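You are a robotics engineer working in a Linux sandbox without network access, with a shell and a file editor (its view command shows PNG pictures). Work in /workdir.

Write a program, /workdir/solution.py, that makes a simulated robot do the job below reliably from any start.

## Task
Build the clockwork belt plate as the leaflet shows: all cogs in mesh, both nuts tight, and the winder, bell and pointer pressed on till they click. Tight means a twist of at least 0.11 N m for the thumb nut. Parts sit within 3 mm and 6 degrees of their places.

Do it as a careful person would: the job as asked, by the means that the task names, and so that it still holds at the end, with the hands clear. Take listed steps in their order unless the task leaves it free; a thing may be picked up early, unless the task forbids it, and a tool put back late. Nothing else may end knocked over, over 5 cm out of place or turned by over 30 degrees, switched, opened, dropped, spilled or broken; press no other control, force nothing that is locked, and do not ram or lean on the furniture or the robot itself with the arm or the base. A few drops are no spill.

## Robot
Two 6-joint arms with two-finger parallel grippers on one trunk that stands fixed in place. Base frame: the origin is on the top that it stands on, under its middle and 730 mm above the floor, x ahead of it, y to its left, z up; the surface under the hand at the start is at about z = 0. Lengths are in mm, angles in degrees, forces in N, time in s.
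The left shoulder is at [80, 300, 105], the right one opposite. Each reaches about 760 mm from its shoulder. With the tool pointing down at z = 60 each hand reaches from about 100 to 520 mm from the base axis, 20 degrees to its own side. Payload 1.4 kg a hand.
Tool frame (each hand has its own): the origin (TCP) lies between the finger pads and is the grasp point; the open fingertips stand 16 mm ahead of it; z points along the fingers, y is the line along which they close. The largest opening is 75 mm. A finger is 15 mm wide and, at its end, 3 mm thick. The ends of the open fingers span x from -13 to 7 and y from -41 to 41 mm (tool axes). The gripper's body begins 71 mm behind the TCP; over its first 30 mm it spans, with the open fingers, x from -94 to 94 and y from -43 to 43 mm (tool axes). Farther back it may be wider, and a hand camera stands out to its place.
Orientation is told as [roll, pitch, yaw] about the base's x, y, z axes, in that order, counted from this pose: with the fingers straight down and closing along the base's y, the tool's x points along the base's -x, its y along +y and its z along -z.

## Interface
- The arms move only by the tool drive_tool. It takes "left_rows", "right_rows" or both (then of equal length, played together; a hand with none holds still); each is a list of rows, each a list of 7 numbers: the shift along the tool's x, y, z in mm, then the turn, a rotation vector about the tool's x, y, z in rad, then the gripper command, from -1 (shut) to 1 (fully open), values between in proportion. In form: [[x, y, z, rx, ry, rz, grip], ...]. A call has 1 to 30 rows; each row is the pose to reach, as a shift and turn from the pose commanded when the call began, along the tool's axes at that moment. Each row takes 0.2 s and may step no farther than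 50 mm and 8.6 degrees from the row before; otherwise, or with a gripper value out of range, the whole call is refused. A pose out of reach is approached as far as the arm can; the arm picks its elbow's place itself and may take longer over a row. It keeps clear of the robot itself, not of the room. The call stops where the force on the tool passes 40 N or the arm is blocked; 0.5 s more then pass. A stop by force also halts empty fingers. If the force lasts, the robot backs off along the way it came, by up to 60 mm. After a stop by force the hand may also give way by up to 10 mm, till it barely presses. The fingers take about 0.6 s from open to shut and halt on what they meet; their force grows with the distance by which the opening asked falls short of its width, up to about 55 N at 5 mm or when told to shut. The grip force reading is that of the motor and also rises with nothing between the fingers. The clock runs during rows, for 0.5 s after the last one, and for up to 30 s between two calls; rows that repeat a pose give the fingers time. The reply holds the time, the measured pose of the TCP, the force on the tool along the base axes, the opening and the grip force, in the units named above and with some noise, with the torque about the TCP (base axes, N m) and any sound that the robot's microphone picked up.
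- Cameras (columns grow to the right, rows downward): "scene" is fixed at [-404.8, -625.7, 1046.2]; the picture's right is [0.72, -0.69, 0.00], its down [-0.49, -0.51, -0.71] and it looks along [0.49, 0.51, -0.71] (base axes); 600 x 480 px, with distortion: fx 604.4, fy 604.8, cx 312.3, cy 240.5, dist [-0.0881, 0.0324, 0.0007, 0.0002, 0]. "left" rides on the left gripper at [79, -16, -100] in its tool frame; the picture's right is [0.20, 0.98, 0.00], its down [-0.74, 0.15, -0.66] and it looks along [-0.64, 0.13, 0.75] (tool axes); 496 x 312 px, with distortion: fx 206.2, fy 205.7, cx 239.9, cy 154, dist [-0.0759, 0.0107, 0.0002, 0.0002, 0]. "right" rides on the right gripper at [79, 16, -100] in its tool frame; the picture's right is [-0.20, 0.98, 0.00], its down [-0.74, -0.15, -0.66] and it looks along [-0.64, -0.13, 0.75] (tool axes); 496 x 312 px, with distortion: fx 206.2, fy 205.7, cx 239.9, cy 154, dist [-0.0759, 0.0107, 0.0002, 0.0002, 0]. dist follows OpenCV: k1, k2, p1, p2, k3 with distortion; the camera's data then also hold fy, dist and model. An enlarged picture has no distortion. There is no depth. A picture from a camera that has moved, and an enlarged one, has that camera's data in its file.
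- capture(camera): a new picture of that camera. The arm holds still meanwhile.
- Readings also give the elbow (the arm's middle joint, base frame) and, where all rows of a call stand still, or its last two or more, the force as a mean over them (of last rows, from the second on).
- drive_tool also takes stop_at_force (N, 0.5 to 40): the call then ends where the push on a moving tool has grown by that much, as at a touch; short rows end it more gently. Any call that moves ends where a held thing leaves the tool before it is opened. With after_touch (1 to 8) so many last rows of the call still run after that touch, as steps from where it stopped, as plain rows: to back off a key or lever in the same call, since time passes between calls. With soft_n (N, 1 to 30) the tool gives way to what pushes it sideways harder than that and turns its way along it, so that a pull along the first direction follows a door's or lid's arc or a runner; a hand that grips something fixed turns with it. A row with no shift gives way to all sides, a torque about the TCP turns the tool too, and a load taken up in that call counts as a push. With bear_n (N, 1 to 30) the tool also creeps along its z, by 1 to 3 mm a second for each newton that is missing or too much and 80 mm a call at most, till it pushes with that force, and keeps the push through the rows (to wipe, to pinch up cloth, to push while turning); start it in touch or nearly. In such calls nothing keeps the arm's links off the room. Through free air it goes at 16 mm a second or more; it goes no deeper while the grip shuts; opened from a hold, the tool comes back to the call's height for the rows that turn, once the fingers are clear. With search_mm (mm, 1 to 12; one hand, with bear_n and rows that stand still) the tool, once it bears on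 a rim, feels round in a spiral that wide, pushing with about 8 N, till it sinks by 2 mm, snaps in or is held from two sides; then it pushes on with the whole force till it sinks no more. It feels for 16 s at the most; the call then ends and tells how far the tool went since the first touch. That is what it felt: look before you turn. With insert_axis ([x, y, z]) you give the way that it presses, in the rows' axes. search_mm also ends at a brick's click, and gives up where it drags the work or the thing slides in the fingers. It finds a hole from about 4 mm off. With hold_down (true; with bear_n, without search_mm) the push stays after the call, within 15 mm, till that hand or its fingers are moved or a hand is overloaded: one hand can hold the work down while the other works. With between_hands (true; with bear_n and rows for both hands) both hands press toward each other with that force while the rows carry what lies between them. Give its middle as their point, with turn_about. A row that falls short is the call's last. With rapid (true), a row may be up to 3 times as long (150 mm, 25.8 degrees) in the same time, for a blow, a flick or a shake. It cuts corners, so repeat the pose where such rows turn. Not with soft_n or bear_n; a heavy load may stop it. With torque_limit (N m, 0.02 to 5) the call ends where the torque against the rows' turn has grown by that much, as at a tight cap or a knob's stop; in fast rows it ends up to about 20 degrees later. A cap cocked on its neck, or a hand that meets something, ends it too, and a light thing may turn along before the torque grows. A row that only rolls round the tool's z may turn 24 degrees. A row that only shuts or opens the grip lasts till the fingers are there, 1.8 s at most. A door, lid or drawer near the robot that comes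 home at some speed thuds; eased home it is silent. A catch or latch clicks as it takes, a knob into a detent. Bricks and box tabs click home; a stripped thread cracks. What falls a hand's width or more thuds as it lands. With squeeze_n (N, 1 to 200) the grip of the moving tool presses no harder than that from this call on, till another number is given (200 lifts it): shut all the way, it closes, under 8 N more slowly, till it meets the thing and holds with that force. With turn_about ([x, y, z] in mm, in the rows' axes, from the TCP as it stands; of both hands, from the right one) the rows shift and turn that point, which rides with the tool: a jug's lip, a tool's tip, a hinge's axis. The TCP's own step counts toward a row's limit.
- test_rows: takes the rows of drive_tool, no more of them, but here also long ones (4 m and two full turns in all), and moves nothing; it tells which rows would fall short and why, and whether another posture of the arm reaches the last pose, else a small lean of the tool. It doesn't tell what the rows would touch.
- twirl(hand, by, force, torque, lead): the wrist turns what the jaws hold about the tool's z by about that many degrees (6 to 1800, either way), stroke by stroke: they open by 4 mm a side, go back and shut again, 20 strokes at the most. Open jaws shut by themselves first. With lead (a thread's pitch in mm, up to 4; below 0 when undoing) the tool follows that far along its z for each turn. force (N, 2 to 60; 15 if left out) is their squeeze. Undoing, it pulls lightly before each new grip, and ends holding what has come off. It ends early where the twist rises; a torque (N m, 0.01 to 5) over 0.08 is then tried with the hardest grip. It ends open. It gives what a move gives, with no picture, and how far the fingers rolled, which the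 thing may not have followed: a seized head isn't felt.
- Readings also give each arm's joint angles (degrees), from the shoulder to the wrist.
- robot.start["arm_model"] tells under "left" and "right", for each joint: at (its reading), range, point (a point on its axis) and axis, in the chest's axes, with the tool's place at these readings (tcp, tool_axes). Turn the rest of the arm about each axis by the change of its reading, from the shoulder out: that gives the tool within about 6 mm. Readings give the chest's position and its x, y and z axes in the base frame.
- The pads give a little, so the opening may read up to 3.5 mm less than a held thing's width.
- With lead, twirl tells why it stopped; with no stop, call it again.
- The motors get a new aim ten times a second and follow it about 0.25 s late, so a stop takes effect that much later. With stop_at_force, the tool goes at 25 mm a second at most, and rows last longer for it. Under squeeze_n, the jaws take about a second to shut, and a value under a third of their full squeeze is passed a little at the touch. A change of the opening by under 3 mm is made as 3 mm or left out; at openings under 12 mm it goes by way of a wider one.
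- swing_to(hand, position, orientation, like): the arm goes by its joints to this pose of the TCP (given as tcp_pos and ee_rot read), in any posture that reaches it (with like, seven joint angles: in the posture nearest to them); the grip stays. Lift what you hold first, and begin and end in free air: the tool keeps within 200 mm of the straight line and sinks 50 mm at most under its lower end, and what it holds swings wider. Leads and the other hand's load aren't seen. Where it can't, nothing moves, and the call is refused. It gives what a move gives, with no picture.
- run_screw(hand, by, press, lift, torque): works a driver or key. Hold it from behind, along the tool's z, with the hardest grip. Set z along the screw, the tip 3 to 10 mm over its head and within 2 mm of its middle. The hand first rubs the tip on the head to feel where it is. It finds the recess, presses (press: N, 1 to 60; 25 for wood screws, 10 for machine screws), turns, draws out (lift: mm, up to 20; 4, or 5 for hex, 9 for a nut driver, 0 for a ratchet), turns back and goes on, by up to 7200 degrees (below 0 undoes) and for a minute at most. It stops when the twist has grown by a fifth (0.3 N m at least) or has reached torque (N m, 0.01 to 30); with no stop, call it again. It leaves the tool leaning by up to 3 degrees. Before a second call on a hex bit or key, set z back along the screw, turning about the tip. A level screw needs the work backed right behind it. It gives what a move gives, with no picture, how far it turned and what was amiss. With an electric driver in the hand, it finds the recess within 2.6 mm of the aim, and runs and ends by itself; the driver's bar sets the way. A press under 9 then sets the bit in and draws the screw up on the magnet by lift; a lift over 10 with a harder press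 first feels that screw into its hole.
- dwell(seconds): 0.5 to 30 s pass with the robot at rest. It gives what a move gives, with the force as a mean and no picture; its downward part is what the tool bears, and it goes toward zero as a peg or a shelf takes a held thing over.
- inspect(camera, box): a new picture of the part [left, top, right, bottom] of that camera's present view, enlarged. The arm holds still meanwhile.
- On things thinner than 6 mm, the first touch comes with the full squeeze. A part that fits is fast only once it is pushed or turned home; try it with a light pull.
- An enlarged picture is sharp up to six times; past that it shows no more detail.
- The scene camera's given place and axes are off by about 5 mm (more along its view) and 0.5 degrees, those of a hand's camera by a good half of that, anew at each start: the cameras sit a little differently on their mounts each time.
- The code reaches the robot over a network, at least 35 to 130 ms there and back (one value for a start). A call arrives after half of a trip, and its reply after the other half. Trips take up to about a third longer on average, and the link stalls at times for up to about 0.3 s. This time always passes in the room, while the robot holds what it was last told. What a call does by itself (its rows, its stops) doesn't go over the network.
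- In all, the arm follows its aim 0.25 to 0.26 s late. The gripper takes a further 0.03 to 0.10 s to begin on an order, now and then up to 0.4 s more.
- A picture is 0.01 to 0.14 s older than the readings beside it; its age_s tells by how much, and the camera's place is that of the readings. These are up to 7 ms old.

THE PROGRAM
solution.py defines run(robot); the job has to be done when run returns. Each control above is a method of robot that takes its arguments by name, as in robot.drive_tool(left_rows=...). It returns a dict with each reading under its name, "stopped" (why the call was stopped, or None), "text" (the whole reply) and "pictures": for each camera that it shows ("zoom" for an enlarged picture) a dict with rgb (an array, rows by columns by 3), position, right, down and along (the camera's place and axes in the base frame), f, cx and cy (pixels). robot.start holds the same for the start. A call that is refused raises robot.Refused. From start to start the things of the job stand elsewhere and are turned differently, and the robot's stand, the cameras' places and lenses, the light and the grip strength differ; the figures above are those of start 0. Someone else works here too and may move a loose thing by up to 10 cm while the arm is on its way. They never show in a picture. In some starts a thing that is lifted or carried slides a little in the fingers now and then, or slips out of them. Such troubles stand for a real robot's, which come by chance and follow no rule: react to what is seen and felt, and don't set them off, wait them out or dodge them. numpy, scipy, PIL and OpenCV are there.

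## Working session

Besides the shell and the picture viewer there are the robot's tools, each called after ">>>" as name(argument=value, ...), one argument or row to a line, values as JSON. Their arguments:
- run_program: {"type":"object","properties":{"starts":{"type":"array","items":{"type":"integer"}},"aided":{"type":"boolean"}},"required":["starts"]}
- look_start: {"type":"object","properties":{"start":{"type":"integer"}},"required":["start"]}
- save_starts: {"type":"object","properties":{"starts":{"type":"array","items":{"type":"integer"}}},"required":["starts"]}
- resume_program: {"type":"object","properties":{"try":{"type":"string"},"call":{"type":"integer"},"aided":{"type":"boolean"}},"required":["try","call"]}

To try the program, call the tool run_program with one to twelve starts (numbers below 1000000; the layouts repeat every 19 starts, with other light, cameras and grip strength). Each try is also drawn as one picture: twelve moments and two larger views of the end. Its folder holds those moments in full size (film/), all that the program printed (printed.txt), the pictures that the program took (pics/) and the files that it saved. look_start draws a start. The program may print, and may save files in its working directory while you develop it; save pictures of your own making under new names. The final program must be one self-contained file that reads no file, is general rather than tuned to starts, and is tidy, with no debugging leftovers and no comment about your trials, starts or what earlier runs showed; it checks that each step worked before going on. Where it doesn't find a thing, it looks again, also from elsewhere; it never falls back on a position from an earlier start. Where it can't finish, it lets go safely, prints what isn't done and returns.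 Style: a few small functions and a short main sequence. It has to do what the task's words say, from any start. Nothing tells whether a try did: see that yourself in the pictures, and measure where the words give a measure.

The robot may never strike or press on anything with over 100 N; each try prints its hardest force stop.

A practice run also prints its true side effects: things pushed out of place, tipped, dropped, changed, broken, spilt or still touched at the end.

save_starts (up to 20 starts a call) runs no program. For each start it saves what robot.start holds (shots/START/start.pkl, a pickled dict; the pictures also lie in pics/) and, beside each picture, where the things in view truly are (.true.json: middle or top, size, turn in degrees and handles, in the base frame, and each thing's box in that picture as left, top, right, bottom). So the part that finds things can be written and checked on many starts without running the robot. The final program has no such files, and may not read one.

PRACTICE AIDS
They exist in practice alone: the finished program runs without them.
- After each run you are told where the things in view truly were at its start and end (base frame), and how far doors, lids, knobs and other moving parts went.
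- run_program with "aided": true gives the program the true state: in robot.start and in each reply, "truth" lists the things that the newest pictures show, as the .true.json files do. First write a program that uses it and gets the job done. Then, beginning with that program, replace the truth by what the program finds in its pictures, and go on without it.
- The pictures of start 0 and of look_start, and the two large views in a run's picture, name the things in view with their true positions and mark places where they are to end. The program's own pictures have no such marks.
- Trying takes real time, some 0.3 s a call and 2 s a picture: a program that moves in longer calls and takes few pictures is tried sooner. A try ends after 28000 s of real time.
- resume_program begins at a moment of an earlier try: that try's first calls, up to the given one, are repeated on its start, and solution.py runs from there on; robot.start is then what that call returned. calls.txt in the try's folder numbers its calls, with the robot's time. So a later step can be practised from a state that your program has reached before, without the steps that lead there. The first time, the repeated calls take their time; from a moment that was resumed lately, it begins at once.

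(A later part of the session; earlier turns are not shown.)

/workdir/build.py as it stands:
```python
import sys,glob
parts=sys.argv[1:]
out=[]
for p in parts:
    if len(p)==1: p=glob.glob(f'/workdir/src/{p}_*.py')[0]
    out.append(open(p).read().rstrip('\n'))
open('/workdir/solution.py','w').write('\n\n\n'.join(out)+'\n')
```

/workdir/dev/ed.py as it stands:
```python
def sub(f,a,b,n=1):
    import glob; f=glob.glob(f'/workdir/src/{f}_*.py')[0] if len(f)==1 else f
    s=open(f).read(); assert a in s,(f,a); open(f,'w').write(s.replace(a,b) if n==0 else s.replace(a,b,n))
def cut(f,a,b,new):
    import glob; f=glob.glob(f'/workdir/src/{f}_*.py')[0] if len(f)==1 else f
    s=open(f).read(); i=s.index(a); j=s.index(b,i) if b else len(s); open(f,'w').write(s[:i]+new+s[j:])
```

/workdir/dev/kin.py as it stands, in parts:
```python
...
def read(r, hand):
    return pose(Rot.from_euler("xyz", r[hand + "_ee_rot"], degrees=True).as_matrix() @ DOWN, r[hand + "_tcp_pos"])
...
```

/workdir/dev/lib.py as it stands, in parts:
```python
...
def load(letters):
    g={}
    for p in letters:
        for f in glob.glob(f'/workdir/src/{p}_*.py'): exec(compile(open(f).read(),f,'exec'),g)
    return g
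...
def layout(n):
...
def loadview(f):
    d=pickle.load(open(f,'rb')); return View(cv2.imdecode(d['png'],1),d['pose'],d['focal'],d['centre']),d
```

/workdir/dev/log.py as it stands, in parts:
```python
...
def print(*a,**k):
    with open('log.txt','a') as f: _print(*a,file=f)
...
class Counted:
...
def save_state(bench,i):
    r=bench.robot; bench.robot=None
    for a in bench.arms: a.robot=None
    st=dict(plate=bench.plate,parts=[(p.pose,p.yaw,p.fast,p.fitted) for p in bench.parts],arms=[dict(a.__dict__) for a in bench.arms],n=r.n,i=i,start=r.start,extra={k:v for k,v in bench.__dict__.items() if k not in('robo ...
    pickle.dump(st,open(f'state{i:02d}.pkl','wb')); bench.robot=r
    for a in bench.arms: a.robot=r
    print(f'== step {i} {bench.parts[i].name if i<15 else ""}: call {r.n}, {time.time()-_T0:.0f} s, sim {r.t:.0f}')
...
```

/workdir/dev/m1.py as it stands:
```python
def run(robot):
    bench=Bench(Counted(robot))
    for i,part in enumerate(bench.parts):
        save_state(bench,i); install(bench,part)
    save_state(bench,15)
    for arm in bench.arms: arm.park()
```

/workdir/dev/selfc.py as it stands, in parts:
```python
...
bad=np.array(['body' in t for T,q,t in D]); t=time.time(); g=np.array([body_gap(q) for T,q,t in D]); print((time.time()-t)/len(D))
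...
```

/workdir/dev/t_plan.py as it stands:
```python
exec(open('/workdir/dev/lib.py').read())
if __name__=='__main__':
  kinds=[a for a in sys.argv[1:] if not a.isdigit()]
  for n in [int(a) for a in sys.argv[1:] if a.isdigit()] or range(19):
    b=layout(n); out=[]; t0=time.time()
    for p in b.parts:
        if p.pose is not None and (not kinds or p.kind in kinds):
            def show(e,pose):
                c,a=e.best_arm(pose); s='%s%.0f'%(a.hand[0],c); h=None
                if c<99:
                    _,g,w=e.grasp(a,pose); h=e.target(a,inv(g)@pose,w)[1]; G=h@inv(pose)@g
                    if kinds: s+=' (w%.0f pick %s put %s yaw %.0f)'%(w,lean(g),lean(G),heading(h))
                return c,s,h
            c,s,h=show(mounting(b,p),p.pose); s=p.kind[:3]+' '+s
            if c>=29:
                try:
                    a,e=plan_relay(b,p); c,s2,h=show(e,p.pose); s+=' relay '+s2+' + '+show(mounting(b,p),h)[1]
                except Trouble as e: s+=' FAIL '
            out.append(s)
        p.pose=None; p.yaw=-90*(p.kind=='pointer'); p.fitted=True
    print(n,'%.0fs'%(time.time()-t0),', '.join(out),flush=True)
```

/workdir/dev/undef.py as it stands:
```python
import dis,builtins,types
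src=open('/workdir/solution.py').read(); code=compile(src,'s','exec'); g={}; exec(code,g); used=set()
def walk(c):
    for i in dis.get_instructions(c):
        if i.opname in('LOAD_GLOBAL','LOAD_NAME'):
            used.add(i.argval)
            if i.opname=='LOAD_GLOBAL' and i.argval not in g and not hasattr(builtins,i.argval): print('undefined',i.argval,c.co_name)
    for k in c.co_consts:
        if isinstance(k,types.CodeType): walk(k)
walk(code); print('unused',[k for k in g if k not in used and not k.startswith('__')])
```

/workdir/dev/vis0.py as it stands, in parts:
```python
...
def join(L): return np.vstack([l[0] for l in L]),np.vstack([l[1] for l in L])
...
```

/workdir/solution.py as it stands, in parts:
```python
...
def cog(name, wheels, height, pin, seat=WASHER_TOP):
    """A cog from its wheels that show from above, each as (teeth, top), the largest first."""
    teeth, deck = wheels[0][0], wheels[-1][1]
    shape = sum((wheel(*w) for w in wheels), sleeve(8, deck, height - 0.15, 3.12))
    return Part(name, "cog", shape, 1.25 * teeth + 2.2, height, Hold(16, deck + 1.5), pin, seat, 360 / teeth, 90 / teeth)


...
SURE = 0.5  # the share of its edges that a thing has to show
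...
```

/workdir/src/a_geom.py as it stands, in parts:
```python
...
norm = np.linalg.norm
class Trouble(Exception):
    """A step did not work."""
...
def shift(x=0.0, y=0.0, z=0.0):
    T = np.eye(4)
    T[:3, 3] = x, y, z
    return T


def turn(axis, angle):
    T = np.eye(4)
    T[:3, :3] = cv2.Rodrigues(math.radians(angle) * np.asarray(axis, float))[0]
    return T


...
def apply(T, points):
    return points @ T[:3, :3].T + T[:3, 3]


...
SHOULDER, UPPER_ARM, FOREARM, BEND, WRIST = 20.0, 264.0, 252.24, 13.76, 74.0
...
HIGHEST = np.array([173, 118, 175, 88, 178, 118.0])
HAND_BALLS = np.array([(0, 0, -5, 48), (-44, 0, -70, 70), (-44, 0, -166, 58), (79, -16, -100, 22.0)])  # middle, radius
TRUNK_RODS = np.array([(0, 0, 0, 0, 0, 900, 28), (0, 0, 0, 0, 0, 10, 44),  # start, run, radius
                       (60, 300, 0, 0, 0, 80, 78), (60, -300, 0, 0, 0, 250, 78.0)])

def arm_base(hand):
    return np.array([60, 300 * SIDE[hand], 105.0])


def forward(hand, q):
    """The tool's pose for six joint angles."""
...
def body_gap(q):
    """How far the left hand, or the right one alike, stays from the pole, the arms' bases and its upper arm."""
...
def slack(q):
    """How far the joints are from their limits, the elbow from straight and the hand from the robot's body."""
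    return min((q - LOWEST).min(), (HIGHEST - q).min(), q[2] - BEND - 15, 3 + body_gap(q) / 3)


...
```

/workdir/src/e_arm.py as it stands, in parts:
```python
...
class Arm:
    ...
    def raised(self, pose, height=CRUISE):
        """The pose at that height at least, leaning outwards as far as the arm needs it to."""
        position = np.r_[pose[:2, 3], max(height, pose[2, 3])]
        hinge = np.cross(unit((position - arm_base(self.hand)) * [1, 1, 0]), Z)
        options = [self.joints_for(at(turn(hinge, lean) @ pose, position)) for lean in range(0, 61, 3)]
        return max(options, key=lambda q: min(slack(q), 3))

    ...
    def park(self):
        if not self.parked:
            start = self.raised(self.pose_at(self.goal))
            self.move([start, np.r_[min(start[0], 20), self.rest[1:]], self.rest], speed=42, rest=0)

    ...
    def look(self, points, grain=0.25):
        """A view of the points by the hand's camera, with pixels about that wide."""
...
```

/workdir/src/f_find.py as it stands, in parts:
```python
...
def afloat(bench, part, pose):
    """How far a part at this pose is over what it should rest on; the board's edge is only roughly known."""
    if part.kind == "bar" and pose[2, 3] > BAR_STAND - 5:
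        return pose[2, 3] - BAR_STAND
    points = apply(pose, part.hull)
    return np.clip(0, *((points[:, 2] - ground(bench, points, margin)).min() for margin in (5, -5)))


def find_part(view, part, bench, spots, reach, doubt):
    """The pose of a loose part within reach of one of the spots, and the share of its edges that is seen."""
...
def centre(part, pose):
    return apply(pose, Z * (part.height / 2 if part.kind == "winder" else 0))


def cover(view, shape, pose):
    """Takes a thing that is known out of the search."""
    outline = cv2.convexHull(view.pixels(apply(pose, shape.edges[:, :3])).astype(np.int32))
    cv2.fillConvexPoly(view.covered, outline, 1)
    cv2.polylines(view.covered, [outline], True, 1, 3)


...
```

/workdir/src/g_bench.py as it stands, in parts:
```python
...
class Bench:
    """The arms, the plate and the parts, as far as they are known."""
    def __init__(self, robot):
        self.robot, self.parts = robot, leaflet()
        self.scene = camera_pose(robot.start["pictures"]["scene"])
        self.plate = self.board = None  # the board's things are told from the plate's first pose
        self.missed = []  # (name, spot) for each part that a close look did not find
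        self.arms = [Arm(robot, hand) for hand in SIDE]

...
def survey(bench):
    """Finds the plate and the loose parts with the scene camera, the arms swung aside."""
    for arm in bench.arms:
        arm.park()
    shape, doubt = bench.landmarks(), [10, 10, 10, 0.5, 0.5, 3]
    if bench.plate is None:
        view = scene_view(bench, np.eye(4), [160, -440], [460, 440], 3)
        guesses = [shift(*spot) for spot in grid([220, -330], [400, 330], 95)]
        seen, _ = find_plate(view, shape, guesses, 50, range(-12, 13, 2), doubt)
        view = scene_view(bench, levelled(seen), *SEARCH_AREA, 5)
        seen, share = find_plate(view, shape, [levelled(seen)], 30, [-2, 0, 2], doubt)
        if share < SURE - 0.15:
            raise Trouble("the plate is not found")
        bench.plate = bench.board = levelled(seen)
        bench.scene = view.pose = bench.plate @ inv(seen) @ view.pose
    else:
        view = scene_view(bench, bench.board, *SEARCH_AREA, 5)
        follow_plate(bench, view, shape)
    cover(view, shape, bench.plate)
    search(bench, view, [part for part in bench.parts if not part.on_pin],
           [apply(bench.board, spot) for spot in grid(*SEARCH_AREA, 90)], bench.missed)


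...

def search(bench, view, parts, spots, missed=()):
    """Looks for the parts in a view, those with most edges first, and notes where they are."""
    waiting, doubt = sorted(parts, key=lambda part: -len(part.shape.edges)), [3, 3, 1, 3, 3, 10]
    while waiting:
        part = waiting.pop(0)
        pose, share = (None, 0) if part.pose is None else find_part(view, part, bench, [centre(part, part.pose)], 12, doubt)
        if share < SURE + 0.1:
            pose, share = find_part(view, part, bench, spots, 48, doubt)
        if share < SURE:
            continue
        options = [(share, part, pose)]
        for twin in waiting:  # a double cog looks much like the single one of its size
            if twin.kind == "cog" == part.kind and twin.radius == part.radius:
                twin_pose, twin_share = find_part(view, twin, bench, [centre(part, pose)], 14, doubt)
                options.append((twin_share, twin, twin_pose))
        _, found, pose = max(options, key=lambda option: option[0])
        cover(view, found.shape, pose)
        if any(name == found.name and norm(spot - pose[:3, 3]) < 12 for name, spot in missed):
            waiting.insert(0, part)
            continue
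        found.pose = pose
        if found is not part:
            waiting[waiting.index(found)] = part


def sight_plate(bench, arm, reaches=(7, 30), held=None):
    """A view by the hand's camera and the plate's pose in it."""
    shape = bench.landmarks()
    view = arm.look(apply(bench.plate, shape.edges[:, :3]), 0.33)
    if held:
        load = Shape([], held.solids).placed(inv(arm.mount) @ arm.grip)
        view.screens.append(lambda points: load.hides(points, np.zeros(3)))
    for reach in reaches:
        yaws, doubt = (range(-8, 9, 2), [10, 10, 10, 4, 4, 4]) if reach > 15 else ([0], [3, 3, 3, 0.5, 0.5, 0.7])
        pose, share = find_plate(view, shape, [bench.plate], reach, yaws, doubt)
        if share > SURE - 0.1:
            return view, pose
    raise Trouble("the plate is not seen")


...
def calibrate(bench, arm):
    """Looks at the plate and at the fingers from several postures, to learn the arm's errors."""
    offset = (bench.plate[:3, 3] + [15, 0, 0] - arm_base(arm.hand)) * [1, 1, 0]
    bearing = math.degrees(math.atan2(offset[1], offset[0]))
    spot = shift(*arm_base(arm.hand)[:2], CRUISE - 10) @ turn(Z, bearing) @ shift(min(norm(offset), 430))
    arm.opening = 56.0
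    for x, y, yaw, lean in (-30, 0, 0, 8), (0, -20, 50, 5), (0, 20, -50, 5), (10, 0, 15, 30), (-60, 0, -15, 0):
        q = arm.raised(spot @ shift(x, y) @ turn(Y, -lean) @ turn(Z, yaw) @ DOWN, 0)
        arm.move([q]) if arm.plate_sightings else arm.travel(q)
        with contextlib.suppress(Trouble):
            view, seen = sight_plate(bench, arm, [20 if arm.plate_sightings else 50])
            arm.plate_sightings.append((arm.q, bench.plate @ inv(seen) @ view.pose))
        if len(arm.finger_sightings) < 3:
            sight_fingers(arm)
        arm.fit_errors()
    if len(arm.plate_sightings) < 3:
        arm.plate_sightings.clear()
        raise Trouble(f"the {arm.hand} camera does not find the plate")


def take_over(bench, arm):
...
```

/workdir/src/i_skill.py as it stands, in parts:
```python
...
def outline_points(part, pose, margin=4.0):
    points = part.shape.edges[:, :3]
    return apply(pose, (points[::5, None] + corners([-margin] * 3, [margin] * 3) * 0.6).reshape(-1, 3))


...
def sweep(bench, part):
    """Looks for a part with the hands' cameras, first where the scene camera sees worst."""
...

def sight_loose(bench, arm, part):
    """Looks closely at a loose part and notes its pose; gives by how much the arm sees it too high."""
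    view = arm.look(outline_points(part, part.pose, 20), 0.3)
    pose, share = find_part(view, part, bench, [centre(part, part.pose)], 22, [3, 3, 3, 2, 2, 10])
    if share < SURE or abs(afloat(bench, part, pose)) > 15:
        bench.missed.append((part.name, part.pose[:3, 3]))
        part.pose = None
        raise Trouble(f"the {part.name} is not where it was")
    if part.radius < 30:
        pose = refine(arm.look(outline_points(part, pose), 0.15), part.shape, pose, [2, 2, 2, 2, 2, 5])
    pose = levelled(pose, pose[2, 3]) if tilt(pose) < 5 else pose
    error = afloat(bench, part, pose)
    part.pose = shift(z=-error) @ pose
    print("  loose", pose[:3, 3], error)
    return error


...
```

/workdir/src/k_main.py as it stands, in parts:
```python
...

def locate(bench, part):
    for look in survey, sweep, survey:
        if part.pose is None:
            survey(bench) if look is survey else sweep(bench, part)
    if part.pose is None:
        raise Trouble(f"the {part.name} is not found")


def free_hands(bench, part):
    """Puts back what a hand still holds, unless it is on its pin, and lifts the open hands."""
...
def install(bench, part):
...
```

```bash
cd /workdir; cat dev/selfc.py | head -40; for f in dev/x4.py dev/x5.py; do echo "## $f"; cat $f; done; ls runs/022_start0 runs/024_start10; cat > /tmp/t.py <<'EOF'
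exec(open('/workdir/dev/lib.py').read())
def gaps(q):
    centres = apply(forward("left", q), HAND_BALLS[:, :3])[:, None]
    shoulder = shift(*arm_base("left")) @ turn(Z, -q[0]) @ shift(SHOULDER) @ turn(Y, q[1])
    rods = np.vstack([TRUNK_RODS, np.r_[shoulder[:3, 3], UPPER_ARM * shoulder[:3, 2], 42]])
    offsets, along = centres - rods[:, :3], rods[:, 3:6]
    share = ((offsets * along).sum(axis=2) / (along ** 2).sum(axis=1)).clip(0, 1)
    return (norm(offsets - share[..., None] * along, axis=2) - rods[:, 6] - HAND_BALLS[:, 3:])
print(gaps(np.array([59.87,-25.09,147.41,57.68,90,-46.13]))); print(gaps(np.array([38.8,-1.7,135.36,62.21,87.86,7.5])))
EOF
python3 /tmp/t.py
```

```text
exec(open('/workdir/dev/lib.py').read())
D=[x for s in (0,7) for x in pickle.load(open(f'/workdir/runs/022_start{s}/reach.pkl','rb'))]
D=[(T,q,t) for T,q,t in D if 'joint' not in t]
bad=np.array(['body' in t for T,q,t in D]); t=time.time(); g=np.array([body_gap(q) for T,q,t in D]); print((time.time()-t)/len(D))
for m in (-10,-5,0,5,10,15,20): print(m,(bad&(g>m)).sum(),(~bad&(g<m)).sum())
for i in np.argsort(-g*bad)[:10]: print(g[i].round(),D[i][0][:3,3],D[i][1],D[i][2][28:130])
## dev/x4.py
def run(robot):
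    bench=Bench(robot); bench.arms[1].park(); arm=bench.arms[0]; rng=np.random.default_rng(int(abs(robot.start['right_tcp_pos'][2])*1000)); out=[]
    arm.move([arm.joints_for(shift(290,150,115)@turn(Z,-30)@DOWN)])
    while len(out)<450:
        p=np.array([rng.uniform(40,260),rng.uniform(-130,420),rng.choice([22,22,60,115])])
        if min(norm(p[:2]),norm(p[:2]-[60,300]))>215: continue
        T=shift(*p)@turn(Z,rng.uniform(-180,180))@turn(Y,-rng.choice([0,0,8,16,24,32,-8,-16]))@DOWN
        q=arm.joints_for(T)
        if slack(q)<3: continue
        mid=(q+arm.q)/2
        r=robot.test_rows(left_rows=arm.rows([mid,q])['left_rows'])
        out.append((T,q,r['text']))
    pickle.dump(out,open('reach.pkl','wb'))
## dev/x5.py
def run(robot):
    bench,first=load_state(robot,'/workdir/runs/STATE')
    part=bench.parts[13]; arm=bench.arms[0]; take_over(bench,arm)
    e=mounting(bench,part); _,grasp,w=e.grasp(arm,part.pose); arm.opening=75.; arm.travel(arm.raised(grasp,grasp[2,3]+35)); err=sight_loose(bench,arm,part)
    _,grasp,w=e.grasp(arm,part.pose); grasp=shift(z=err)@grasp; print(tilt(grasp))
    tip=lambda: apply(arm.pose,FINGERTIP)[2]-9-err
    arm.opening=46; arm.approach(grasp,20,tolerance=1.2,tries=3); print('at',tip(),(arm.pose-grasp)[:3,3])
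    for p in 2,4,6,8: arm.send([arm.aim]*3,push=p); print('push',p,tip())
    for h,sq in (-1.5,20),(0,20),(2,20),(4,20),(6,20),(9,20),(-1.5,200),(0,200),(2,200),(4,200):
        arm.opening=46; arm.send([arm.aim]*3); arm.approach(shift(z=h)@grasp,12,tolerance=1.2,tries=1); a=tip()
        arm.set_opening(0,squeeze_n=sq); print('h',h,sq,'tip %.1f -> %.1f'%(a,tip()),'width',arm.width,arm.reply['left_grip_force'],arm.reply['left_force'])
        v=arm.look(outline_points(part,part.pose),.2); _shot(v,part.shape,None,'bell%s_%s'%(h,sq))
        try: arm.lift(6); arm.send([arm.aim]*8); print('   lifted',tip(),arm.width); arm.lift(-7)
        except Stopped as e: print(e)
    arm.set_opening(46); arm.lift(30)
runs/022_start0:
calls.txt
film
film.png
pics
printed.txt
reach.pkl
solution.py

runs/024_start10:
calls.txt
film
film.png
log.txt
pics
printed.txt
solution.py
v001_loose_silver_bell.jpg
v001_loose_silver_bell.pkl
v002_bell-1.5_20.jpg
v003_bell0_20.jpg
v004_bell2_20.jpg
v005_bell4_20.jpg
v006_bell6_20.jpg
v007_bell9_20.jpg
v008_bell-1.5_200.jpg
v009_bell0_200.jpg
v010_bell2_200.jpg
v011_bell4_200.jpg
[[183.89 168.55  -5.08 396.14  37.3 ]
 [120.52 119.93  -0.21 330.45  15.69]
 [132.52 180.79  47.44 342.45  51.01]
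 [282.36 285.2    2.23 502.48  21.27]]
[[184.17 168.86  -0.83 394.54  39.81]
 [173.24 165.98  36.32 354.04  54.3 ]
 [194.09 221.41  93.61 360.    92.41]
 [195.44 212.76   5.14 426.08   3.93]]
```

```bash
cd /workdir; python3 dev/selfc.py; cat > /tmp/t.py <<'EOF'
exec(open('/workdir/dev/lib.py').read())
D=[x for s in (0,7) for x in pickle.load(open(f'/workdir/runs/022_start{s}/reach.pkl','rb'))]
D=[(T,q,t) for T,q,t in D if 'joint' not in t]
from collections import Counter
print(Counter(re.sub(r'[-\d.]+','#',t)[:260] for T,q,t in D).most_common(8))
def gaps(q):
    centres = apply(forward("left", q), HAND_BALLS[:, :3])[:, None]
    shoulder = shift(*arm_base("left")) @ turn(Z, -q[0]) @ shift(SHOULDER) @ turn(Y, q[1])
    rods = np.vstack([TRUNK_RODS, np.r_[shoulder[:3, 3], UPPER_ARM * shoulder[:3, 2], 42]])
    offsets, along = centres - rods[:, :3], rods[:, 3:6]
    share = ((offsets * along).sum(axis=2) / (along ** 2).sum(axis=1)).clip(0, 1)
    return (norm(offsets - share[..., None] * along, axis=2) - rods[:, 6] - HAND_BALLS[:, 3:])
G=np.array([gaps(q) for T,q,t in D]); bad=np.array(['body' in t for T,q,t in D]); print(len(D),bad.sum())
print('lowest gaps among the free poses'); print(np.sort(G[~bad],axis=0)[0]); print(np.sort(G[~bad],axis=0)[5])
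am=G.reshape(len(G),-1).argmin(1); gm=G.reshape(len(G),-1).min(1)
for k in np.unique(am[gm<15]): print(divmod(k,5),'bad',np.sort(gm[(am==k)&bad])[::-1][:8].round(),'free',np.sort(gm[(am==k)&~bad])[:12].round())
EOF
python3 /tmp/t.py
```

```text
8.546719348403965e-05
-10 46 39
-5 28 54
0 16 80
5 9 99
10 6 139
15 5 169
20 2 193
26.0 [ 41.69 127.57  22.  ] [109.51 -14.49 141.19  53.3   90.   -66.45] row 2 (row 2: the arm would meet the robot's body; short by 42.0 mm and 24.0 degrees; another posture 
23.0 [ 68.78 136.22  22.  ] [ 71.97 -18.58 143.96  54.62  90.    74.29] row 2 (row 2: the arm would meet the robot's body; short by 8.0 mm and 1.0 degrees; no clear posture r
20.0 [ 51.54 147.97  22.  ] [ 94.29 -27.84 148.04  50.76 103.25  55.21] row 2 (row 2: the arm would meet the robot's body; short by 14.0 mm and 1.0 degrees; no clear posture 
19.0 [103.41 162.04  60.  ] [ 89.   -13.82 133.51  66.63  94.9  -37.63] row 2 (row 2: the arm would meet the robot's body; short by 6.0 mm and 3.0 degrees; no clear posture r
19.0 [ 45.49 143.91  22.  ] [110.57 -19.61 144.61  55.    90.   -69.71] row 2 (row 2: the arm would meet the robot's body; short by 28.0 mm and 17.0 degrees; no clear posture
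12.0 [195.41 172.61  22.  ] [ 71.42 -20.9  149.99  49.39 105.93 -95.51] row 2 (row 2: the arm would meet the robot's body; short by 9.0 mm and 10.0 degrees; no clear posture 
6.0 [ 48.78 135.99  22.  ] [ 91.    -9.33 137.24  52.09  90.    10.97] row 2 (row 2: the arm would meet the robot's body; short by 13.0 mm and 3.0 degrees; no clear posture 
5.0 [ 83.26 -46.74  22.  ] [88.43 45.18 70.05 80.59 92.46 -8.62] row 2 (row 2: the arm would meet the robot's body; short by 5.0 mm and 1.0 degrees; no clear posture r
5.0 [ 72.77 165.25  60.  ] [ 93.34 -20.93 136.42  64.51  90.   -27.92] row 2 (row 2: the arm would meet the robot's body; short by 7.0 mm and 3.0 degrees; no clear posture r
3.0 [157.41 183.17  22.  ] [ 66.87 -23.88 147.11  56.76  90.   -83.16] row 2 (row 2: the arm would meet the robot's body; short by 6.0 mm and 4.0 degrees; no clear posture r
[('every row is in reach', 554), ("left hand would fall short: row # (row #: the arm would meet the robot's body; short by # mm and # degrees; no clear posture reaches the last pose from here)", 184), ("left hand would fall short: row # (row #: the arm would meet the robot's body; short by # mm and # degrees; no clear posture reaches the last pose from here; it does with the tool turned by [#, #, #] degrees about the base axes)", 147), ("left hand would fall short: row # (row #: the arm would meet the robot's body; short by # mm and # degrees; another posture of the arm reaches the last pose)", 9)]
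894 340
lowest gaps among the free poses
[[-30.49  -4.36 -39.84  46.26 -31.67]
 [-44.01  -2.83 -16.34   5.03  -2.27]
 [-42.07  88.13   9.26   4.3   13.36]
 [-28.2    6.9  -21.37  35.22 -14.44]]
[[ -2.88  11.35 -26.26  57.15  -3.43]
 [-26.84  23.9  -11.06  13.78   1.93]
 [-14.3   98.73  38.88  28.66  43.62]
 [ -6.74  36.    -5.05  72.86  -4.74]]
(np.int64(0), np.int64(0)) bad [ -3.  -6. -22.] free [34. 41. 62.]
(np.int64(0), np.int64(1)) bad [  5.   3.  -4.  -8.  -9. -11. -21. -26.] free [11. 11. 34. 36. 40. 42. 44. 51. 51. 60. 68. 76.]
(np.int64(0), np.int64(2)) bad [ 19.  -4.  -5.  -6.  -7.  -8. -11. -13.] free [-40. -33. -32. -32. -28. -26. -16. -14. -13. -13. -10.  -8.]
(np.int64(1), np.int64(0)) bad [26.  2. -2. -2. -2. -6. -6. -7.] free [-44. -37. -35. -29. -27. -26. -24. -19. -18. -16. -16. -15.]
(np.int64(1), np.int64(2)) bad [23. 20. 19. 12.  3.  2.  0. -1.] free [-15. -15. -14. -12. -11. -11. -10.  -4.  -2.  -1.  -1.  -1.]
(np.int64(1), np.int64(3)) bad [] free [ 7.  7. 13. 14. 15. 27. 28. 31. 31. 34. 38. 51.]
(np.int64(2), np.int64(0)) bad [  1.   0. -15. -23. -29. -41. -47. -51.] free [-42. -15.  -6.  -4.  -1.   1.   3.   6.   8.  10.  12.  16.]
(np.int64(2), np.int64(3)) bad [] free [ 4. 13. 42.]
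(np.int64(3), np.int64(0)) bad [ -6. -17. -17. -18. -29. -30. -31. -35.] free [-28. -22. -16. -15.  -7.  -7.  -6.  -6.  -2.  -1.  -1.  -0.]
(np.int64(3), np.int64(2)) bad [  6.  -5.  -9. -10. -10. -12. -12. -12.] free [-21. -17. -11. -11.  -6.  -5.  -5.  -5.  -5.  -4.  -2.  -1.]
(np.int64(3), np.int64(4)) bad [  5.  -8. -17. -24. -41. -46. -55.] free [-8. -5.  3.  4. 16. 22. 22. 26. 32. 37. 43. 48.]
```

```bash
cd /workdir; cat > dev/selfc2.py <<'EOF'
exec(open('/workdir/dev/lib.py').read())
from scipy.optimize import minimize
D=[x for s in (0,7) for x in pickle.load(open(f'/workdir/runs/022_start{s}/reach.pkl','rb'))]
D=[(T,q,t) for T,q,t in D if 'joint' not in t]; bad=np.array(['body' in t for T,q,t in D])
TT=np.array([forward('left',q) for T,q,t in D]); SH=np.array([shift(*arm_base("left")) @ turn(Z, -q[0]) @ shift(SHOULDER) @ turn(Y, q[1]) for T,q,t in D])
def model(x):
    balls=x[:20].reshape(5,4); rp,rf,hb,rb,ru=x[20:25]
    C=np.einsum('nij,bj->nbi',TT[:,:3,:3],balls[:,:3])+TT[:,None,:3,3]
    R=np.array([(0,0,0,0,0,900,rp),(0,0,0,0,0,10,rf),(60,300,0,0,0,hb,rb),(60,-300,0,0,0,250,78.)])
    R=np.concatenate([np.broadcast_to(R,(len(C),4,7)),np.c_[SH[:,:3,3],UPPER_ARM*SH[:,:3,2],np.full(len(C),ru)][:,None]],1)
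    o=C[:,:,None]-R[:,None,:,:3]; al=R[:,None,:,3:6]; s=((o*al).sum(3)/(al**2).sum(3)).clip(0,1)
    return (norm(o-s[...,None]*al,axis=3)-R[:,None,:,6]-balls[None,:,None,3]).reshape(len(C),-1)
x0=np.r_[0,0,-5,30, -44,30,-85,50, -44,-30,-85,50, -44,0,-166,50, 79,-16,-100,22, 28,44,80,70,42.]
def loss(x,k):
    g=model(x).min(1); m=np.where(bad,g,-g)/k
    return np.log1p(np.logaddexp(0,m)).sum()+(((x-x0)/25)**2).sum()
x=x0
for k in 12,6,3: x=minimize(loss,x,args=(k,),method='BFGS',options=dict(maxiter=80)).x
print(x[:20].reshape(5,4).round(),x[20:].round()); g=model(x).min(1)
for m in (-10,-5,0,5,10,15,20): print(m,(bad&(g>m)).sum(),(~bad&(g<m)).sum())
for i in np.argsort(-g*bad)[:6]: print(g[i].round(),D[i][0][:3,3],D[i][1],D[i][2][70:150])
EOF
python3 dev/selfc2.py
```

```text
[[ -23.   -1.  -21.   49.]
 [ -28.   27.  -92.   49.]
 [ -40.  -24.  -73.   39.]
 [ -39.   21. -175.   50.]
 [  66.  -15. -100.   22.]] [ 7. 65. 72. 80. 45.]
-10 71 10
-5 46 18
0 26 29
5 15 44
10 10 71
15 6 107
20 2 147
31.0 [103.41 162.04  60.  ] [ 89.   -13.82 133.51  66.63  94.9  -37.63] 's body; short by 6.0 mm and 3.0 degrees; no clear posture reaches the last pose
26.0 [ 45.49 143.91  22.  ] [110.57 -19.61 144.61  55.    90.   -69.71] 's body; short by 28.0 mm and 17.0 degrees; no clear posture reaches the last po
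20.0 [195.41 172.61  22.  ] [ 71.42 -20.9  149.99  49.39 105.93 -95.51] 's body; short by 9.0 mm and 10.0 degrees; no clear posture reaches the last pos
19.0 [141.06  46.17  22.  ] [ 73.05   2.83 124.47  51.27 105.94  84.79] 's body; short by 6.0 mm and 2.0 degrees; no clear posture reaches the last pose
17.0 [ 41.69 127.57  22.  ] [109.51 -14.49 141.19  53.3   90.   -66.45] 's body; short by 42.0 mm and 24.0 degrees; another posture of the arm reaches t
17.0 [ 68.78 136.22  22.  ] [ 71.97 -18.58 143.96  54.62  90.    74.29] 's body; short by 8.0 mm and 1.0 degrees; no clear posture reaches the last pose
```

```bash
cd /workdir; cat > /tmp/e5.py <<'EOF'
exec(open('/workdir/dev/ed.py').read())
cut('a','HAND_BALLS =','def arm_base','''HAND_BALLS = np.array([(-23, 0, -21, 49), (-28, 27, -92, 49), (-40, -24, -73, 39), (-39, 21, -175, 50),
                       (66, -15, -100, 22.0)])  # middle, radius
TRUNK_RODS = np.array([(0, 0, 0, 0, 0, 900, 10), (0, 0, 0, 0, 0, 10, 65),
                       (60, 300, 0, 0, 0, 72, 80), (60, -300, 0, 0, 0, 250, 80.0)])  # start, run, radius


''')
sub('a','shoulder[:3, 2], 42]','shoulder[:3, 2], 45]')
sub('a','3 + body_gap(q) / 3','4.5 + body_gap(q) / 6')
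sub('e','min(slack(q), 3))','min(slack(q), 6))')
cut('i','def sight_loose','    if part.radius < 30:','''def sight_loose(bench, arm, part):
    """Looks closely at a loose part and notes its pose; gives by how much the arm sees it too high."""
    view, finds = arm.look(outline_points(part, part.pose, 20), 0.3), []
    for candidate in part, *twins(part, bench.parts):
        pose, share = find_part(view, candidate, bench, [centre(part, part.pose)], 22, [3, 3, 6, 2, 2, 10])
        if share > SURE and abs(afloat(bench, candidate, pose)) < 15:
            finds.append((share - 0.02 * abs(afloat(bench, candidate, pose)), candidate, pose))
    _, found, pose = max(finds, key=lambda find: find[0], default=(0, None, None))
    if found is not part:
        bench.missed.append((part.name, part.pose[:3, 3]))
        part.pose = None
        if found:
            part.pose, found.pose = found.pose, pose
        raise Trouble(f"the {part.name} is not where it was")
''')
sub('g','''        for twin in waiting:  # a double cog looks much like the single one of its size
            if twin.kind == "cog" == part.kind and twin.radius == part.radius:
                twin_pose, twin_share = find_part(view, twin, bench, [centre(part, pose)], 14, doubt)
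                options.append((twin_share, twin, twin_pose))
''','''        for twin in twins(part, waiting):
            twin_pose, twin_share = find_part(view, twin, bench, [centre(part, pose)], 14, doubt)
            options.append((twin_share, twin, twin_pose))
''')
sub('g','def search(','''def twins(part, parts):
    """A double cog looks much like the single one of its size."""
    return [other for other in parts
            if other is not part and not other.on_pin and other.kind == "cog" == part.kind and other.radius == part.radius]


def search(''')
EOF
python3 /tmp/e5.py; (python3 dev/t_plan.py 0 2 6 7 8 > /tmp/p1 & python3 dev/t_plan.py 10 11 13 15 17 >/tmp/p2; wait); cat /tmp/p1 /tmp/p2; ls runs/*/v*loose*copper*pkl
```

```text
0 3s col l7, cog r8, cog r12, cog l6, cog l5, cog l4, cog r4, pil l5, pil l9, bar l13, nut l7, nut r8, bel l5, poi r9
2 4s col l6, cog l4, cog l5, cog l4, cog l4, cog l6, cog l4, pil l5, pil l5, bar l15, nut l6, nut l7, win l18, bel l5, poi l10
6 11s col l8, cog r5, cog r6, cog l8, cog r5, cog l8, cog r5, pil l6, pil r5, bar r15, nut r11, win linf relay r10 + r19, bel r10, poi r8
7 10s col l6, cog l5, cog l4, cog l5, cog l4, cog l5, pil l5, pil r12, bar l14, nut l4, nut l4, win linf relay r9 + l20, bel l4, poi l7
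8 4s col r8, cog r8, cog l6, cog l8, cog l5, cog l4, cog r5, pil l5, pil r6, bar l13, nut l4, nut r10, win r24, bel l5, poi r11
10 11s col l8, cog l17, cog l4, cog l4, cog l8, cog l4, cog r7, pil l5, pil l6, bar l13, nut l11, nut r14, win linf relay l7 + l20, bel l6, poi l8
11 9s col l9, cog l4, cog l6, cog l5, cog l5, cog r4, pil l5, pil r9, bar l13, nut l4, nut r8, win linf relay r8 + l19, bel l5, poi r6
13 10s col l12, cog r4, cog r4, cog r4, cog r4, cog r12, cog r4, pil r6, pil r5, bar r14, nut r9, nut r8, win linf relay r6 + l22, bel r6, poi r9
15 4s col r9, cog r5, cog r6, cog l8, cog r5, cog l8, cog r4, pil r9, pil r6, bar r15, nut l7, nut r4, win r27, bel l7, poi r8
17 10s col r9, cog r8, cog l8, cog l6, cog l5, cog l4, cog r5, pil l9, pil r6, bar l13, nut l5, nut r7, win linf relay l7 + r23, bel l5, poi r16
runs/014_start9/v016_loose_copper_double_cog.pkl
runs/014_start9/v031_loose_single_copper_cog.pkl
runs/020_start9/v024_loose_copper_double_cog.pkl
runs/020_start9/v042_loose_single_copper_cog.pkl
```

```bash
cd /workdir; cat > /tmp/t.py <<'EOF'
exec(open('/workdir/dev/lib.py').read())
b=layout(9)
for f in sorted(glob.glob('/workdir/runs/0[12][40]_start9/v*loose*cog.pkl')):
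    v,d=loadview(f); b.plate=b.board=d['plate']
    v.screens=[functools.partial(behind_fingers,**k) for k in d['screens'] if k]
    p=next(p for p in b.parts if p.name==d['name'])
    if twins(p,b.parts):
      for c in p,*twins(p,b.parts):
        T,s=find_part(v,c,b,d['spots'],22,[3,3,6,2,2,10]); print(f[-32:],c.name,'%.2f %.1f'%(s,afloat(b,c,T)))
EOF
python3 /tmp/t.py
```

```text
v016_loose_copper_double_cog.pkl copper double cog 0.94 4.2
v016_loose_copper_double_cog.pkl single copper cog 0.91 11.5
9/v021_loose_gold_double_cog.pkl gold double cog 0.85 -2.3
9/v021_loose_gold_double_cog.pkl middle silver cog 0.64 -2.4
v026_loose_middle_silver_cog.pkl middle silver cog 0.87 -0.9
v026_loose_middle_silver_cog.pkl gold double cog 0.50 -1.9
v031_loose_single_copper_cog.pkl single copper cog 0.91 0.3
v031_loose_single_copper_cog.pkl copper double cog 0.79 -9.3
v024_loose_copper_double_cog.pkl copper double cog 0.93 3.9
v024_loose_copper_double_cog.pkl single copper cog 0.88 13.1
9/v030_loose_gold_double_cog.pkl gold double cog 0.84 -2.7
9/v030_loose_gold_double_cog.pkl middle silver cog 0.64 -2.6
v036_loose_middle_silver_cog.pkl middle silver cog 0.85 -1.2
v036_loose_middle_silver_cog.pkl gold double cog 0.51 -1.7
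v042_loose_single_copper_cog.pkl single copper cog 0.89 0.3
v042_loose_single_copper_cog.pkl copper double cog 0.78 -9.3
```

```bash
cd /workdir; cat > /tmp/e6.py <<'EOF'
exec(open('/workdir/dev/ed.py').read())
sub('g','''        self.missed = []''','''        self.plate_lost = True
        self.missed = []''')
sub('g','''    cover(view, shape, bench.plate)
    search(''','''    bench.plate_lost = False
    cover(view, shape, bench.plate)
    search(''')
sub('g','''    raise Trouble("the plate is not seen")''','''    bench.plate_lost = True
    raise Trouble("the plate is not seen")''')
sub('g','''        raise Trouble(f"the {arm.hand} camera does not find the plate")
''','''        raise Trouble(f"the {arm.hand} camera does not find the plate")
    bench.plate_lost = False
''')
cut('k','def locate','    if part.pose is None:\n        raise','''def locate(bench, part):
    if part.pose is None or bench.plate_lost:
        survey(bench)
    if part.pose is None:
        sweep(bench, part)
''')
open('/workdir/dev/m1.py','w').write('''TRIES=5
def run(robot):
    import traceback
    bench=Bench(Counted(robot)); fails=0
    for i,part in enumerate(bench.parts):
        save_state(bench,i)
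        try: install(bench,part)
        except Exception:
            print('FAILED',part.name,traceback.format_exc()[-400:]); fails+=1
            try: free_hands(bench,part)
            except Exception: print(traceback.format_exc()[-400:])
            if fails>1: break
    save_state(bench,15)
    for arm in bench.arms: arm.park()
    _print('fitted',''.join(str(p.setbacks) if p.fitted else 'X' for p in bench.parts))
''')
EOF
python3 /tmp/e6.py; python3 build.py src/*.py dev/log.py dev/m1.py; python3 dev/undef.py; cat src/k_main.py | head -20; df -h /workdir | tail -1; du -sh runs
```

```text
unused ['load_state', 'truth', 'run']
# ---------------------------------------------------------------- the job

TRIES = 7


def locate(bench, part):
    if part.pose is None or bench.plate_lost:
        survey(bench)
    if part.pose is None:
        sweep(bench, part)
    if part.pose is None:
        raise Trouble(f"the {part.name} is not found")


def free_hands(bench, part):
    """Puts back what a hand still holds, unless it is on its pin, and lifts the open hands."""
    for arm in bench.arms:
        if arm.opening == 0 and arm.width > 2 and not part.on_pin:
            put_down(arm, part, arm.source)
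        elif not arm.parked:
/dev/vda        252G  2.8G   79G   4% /
1.3G	runs
```

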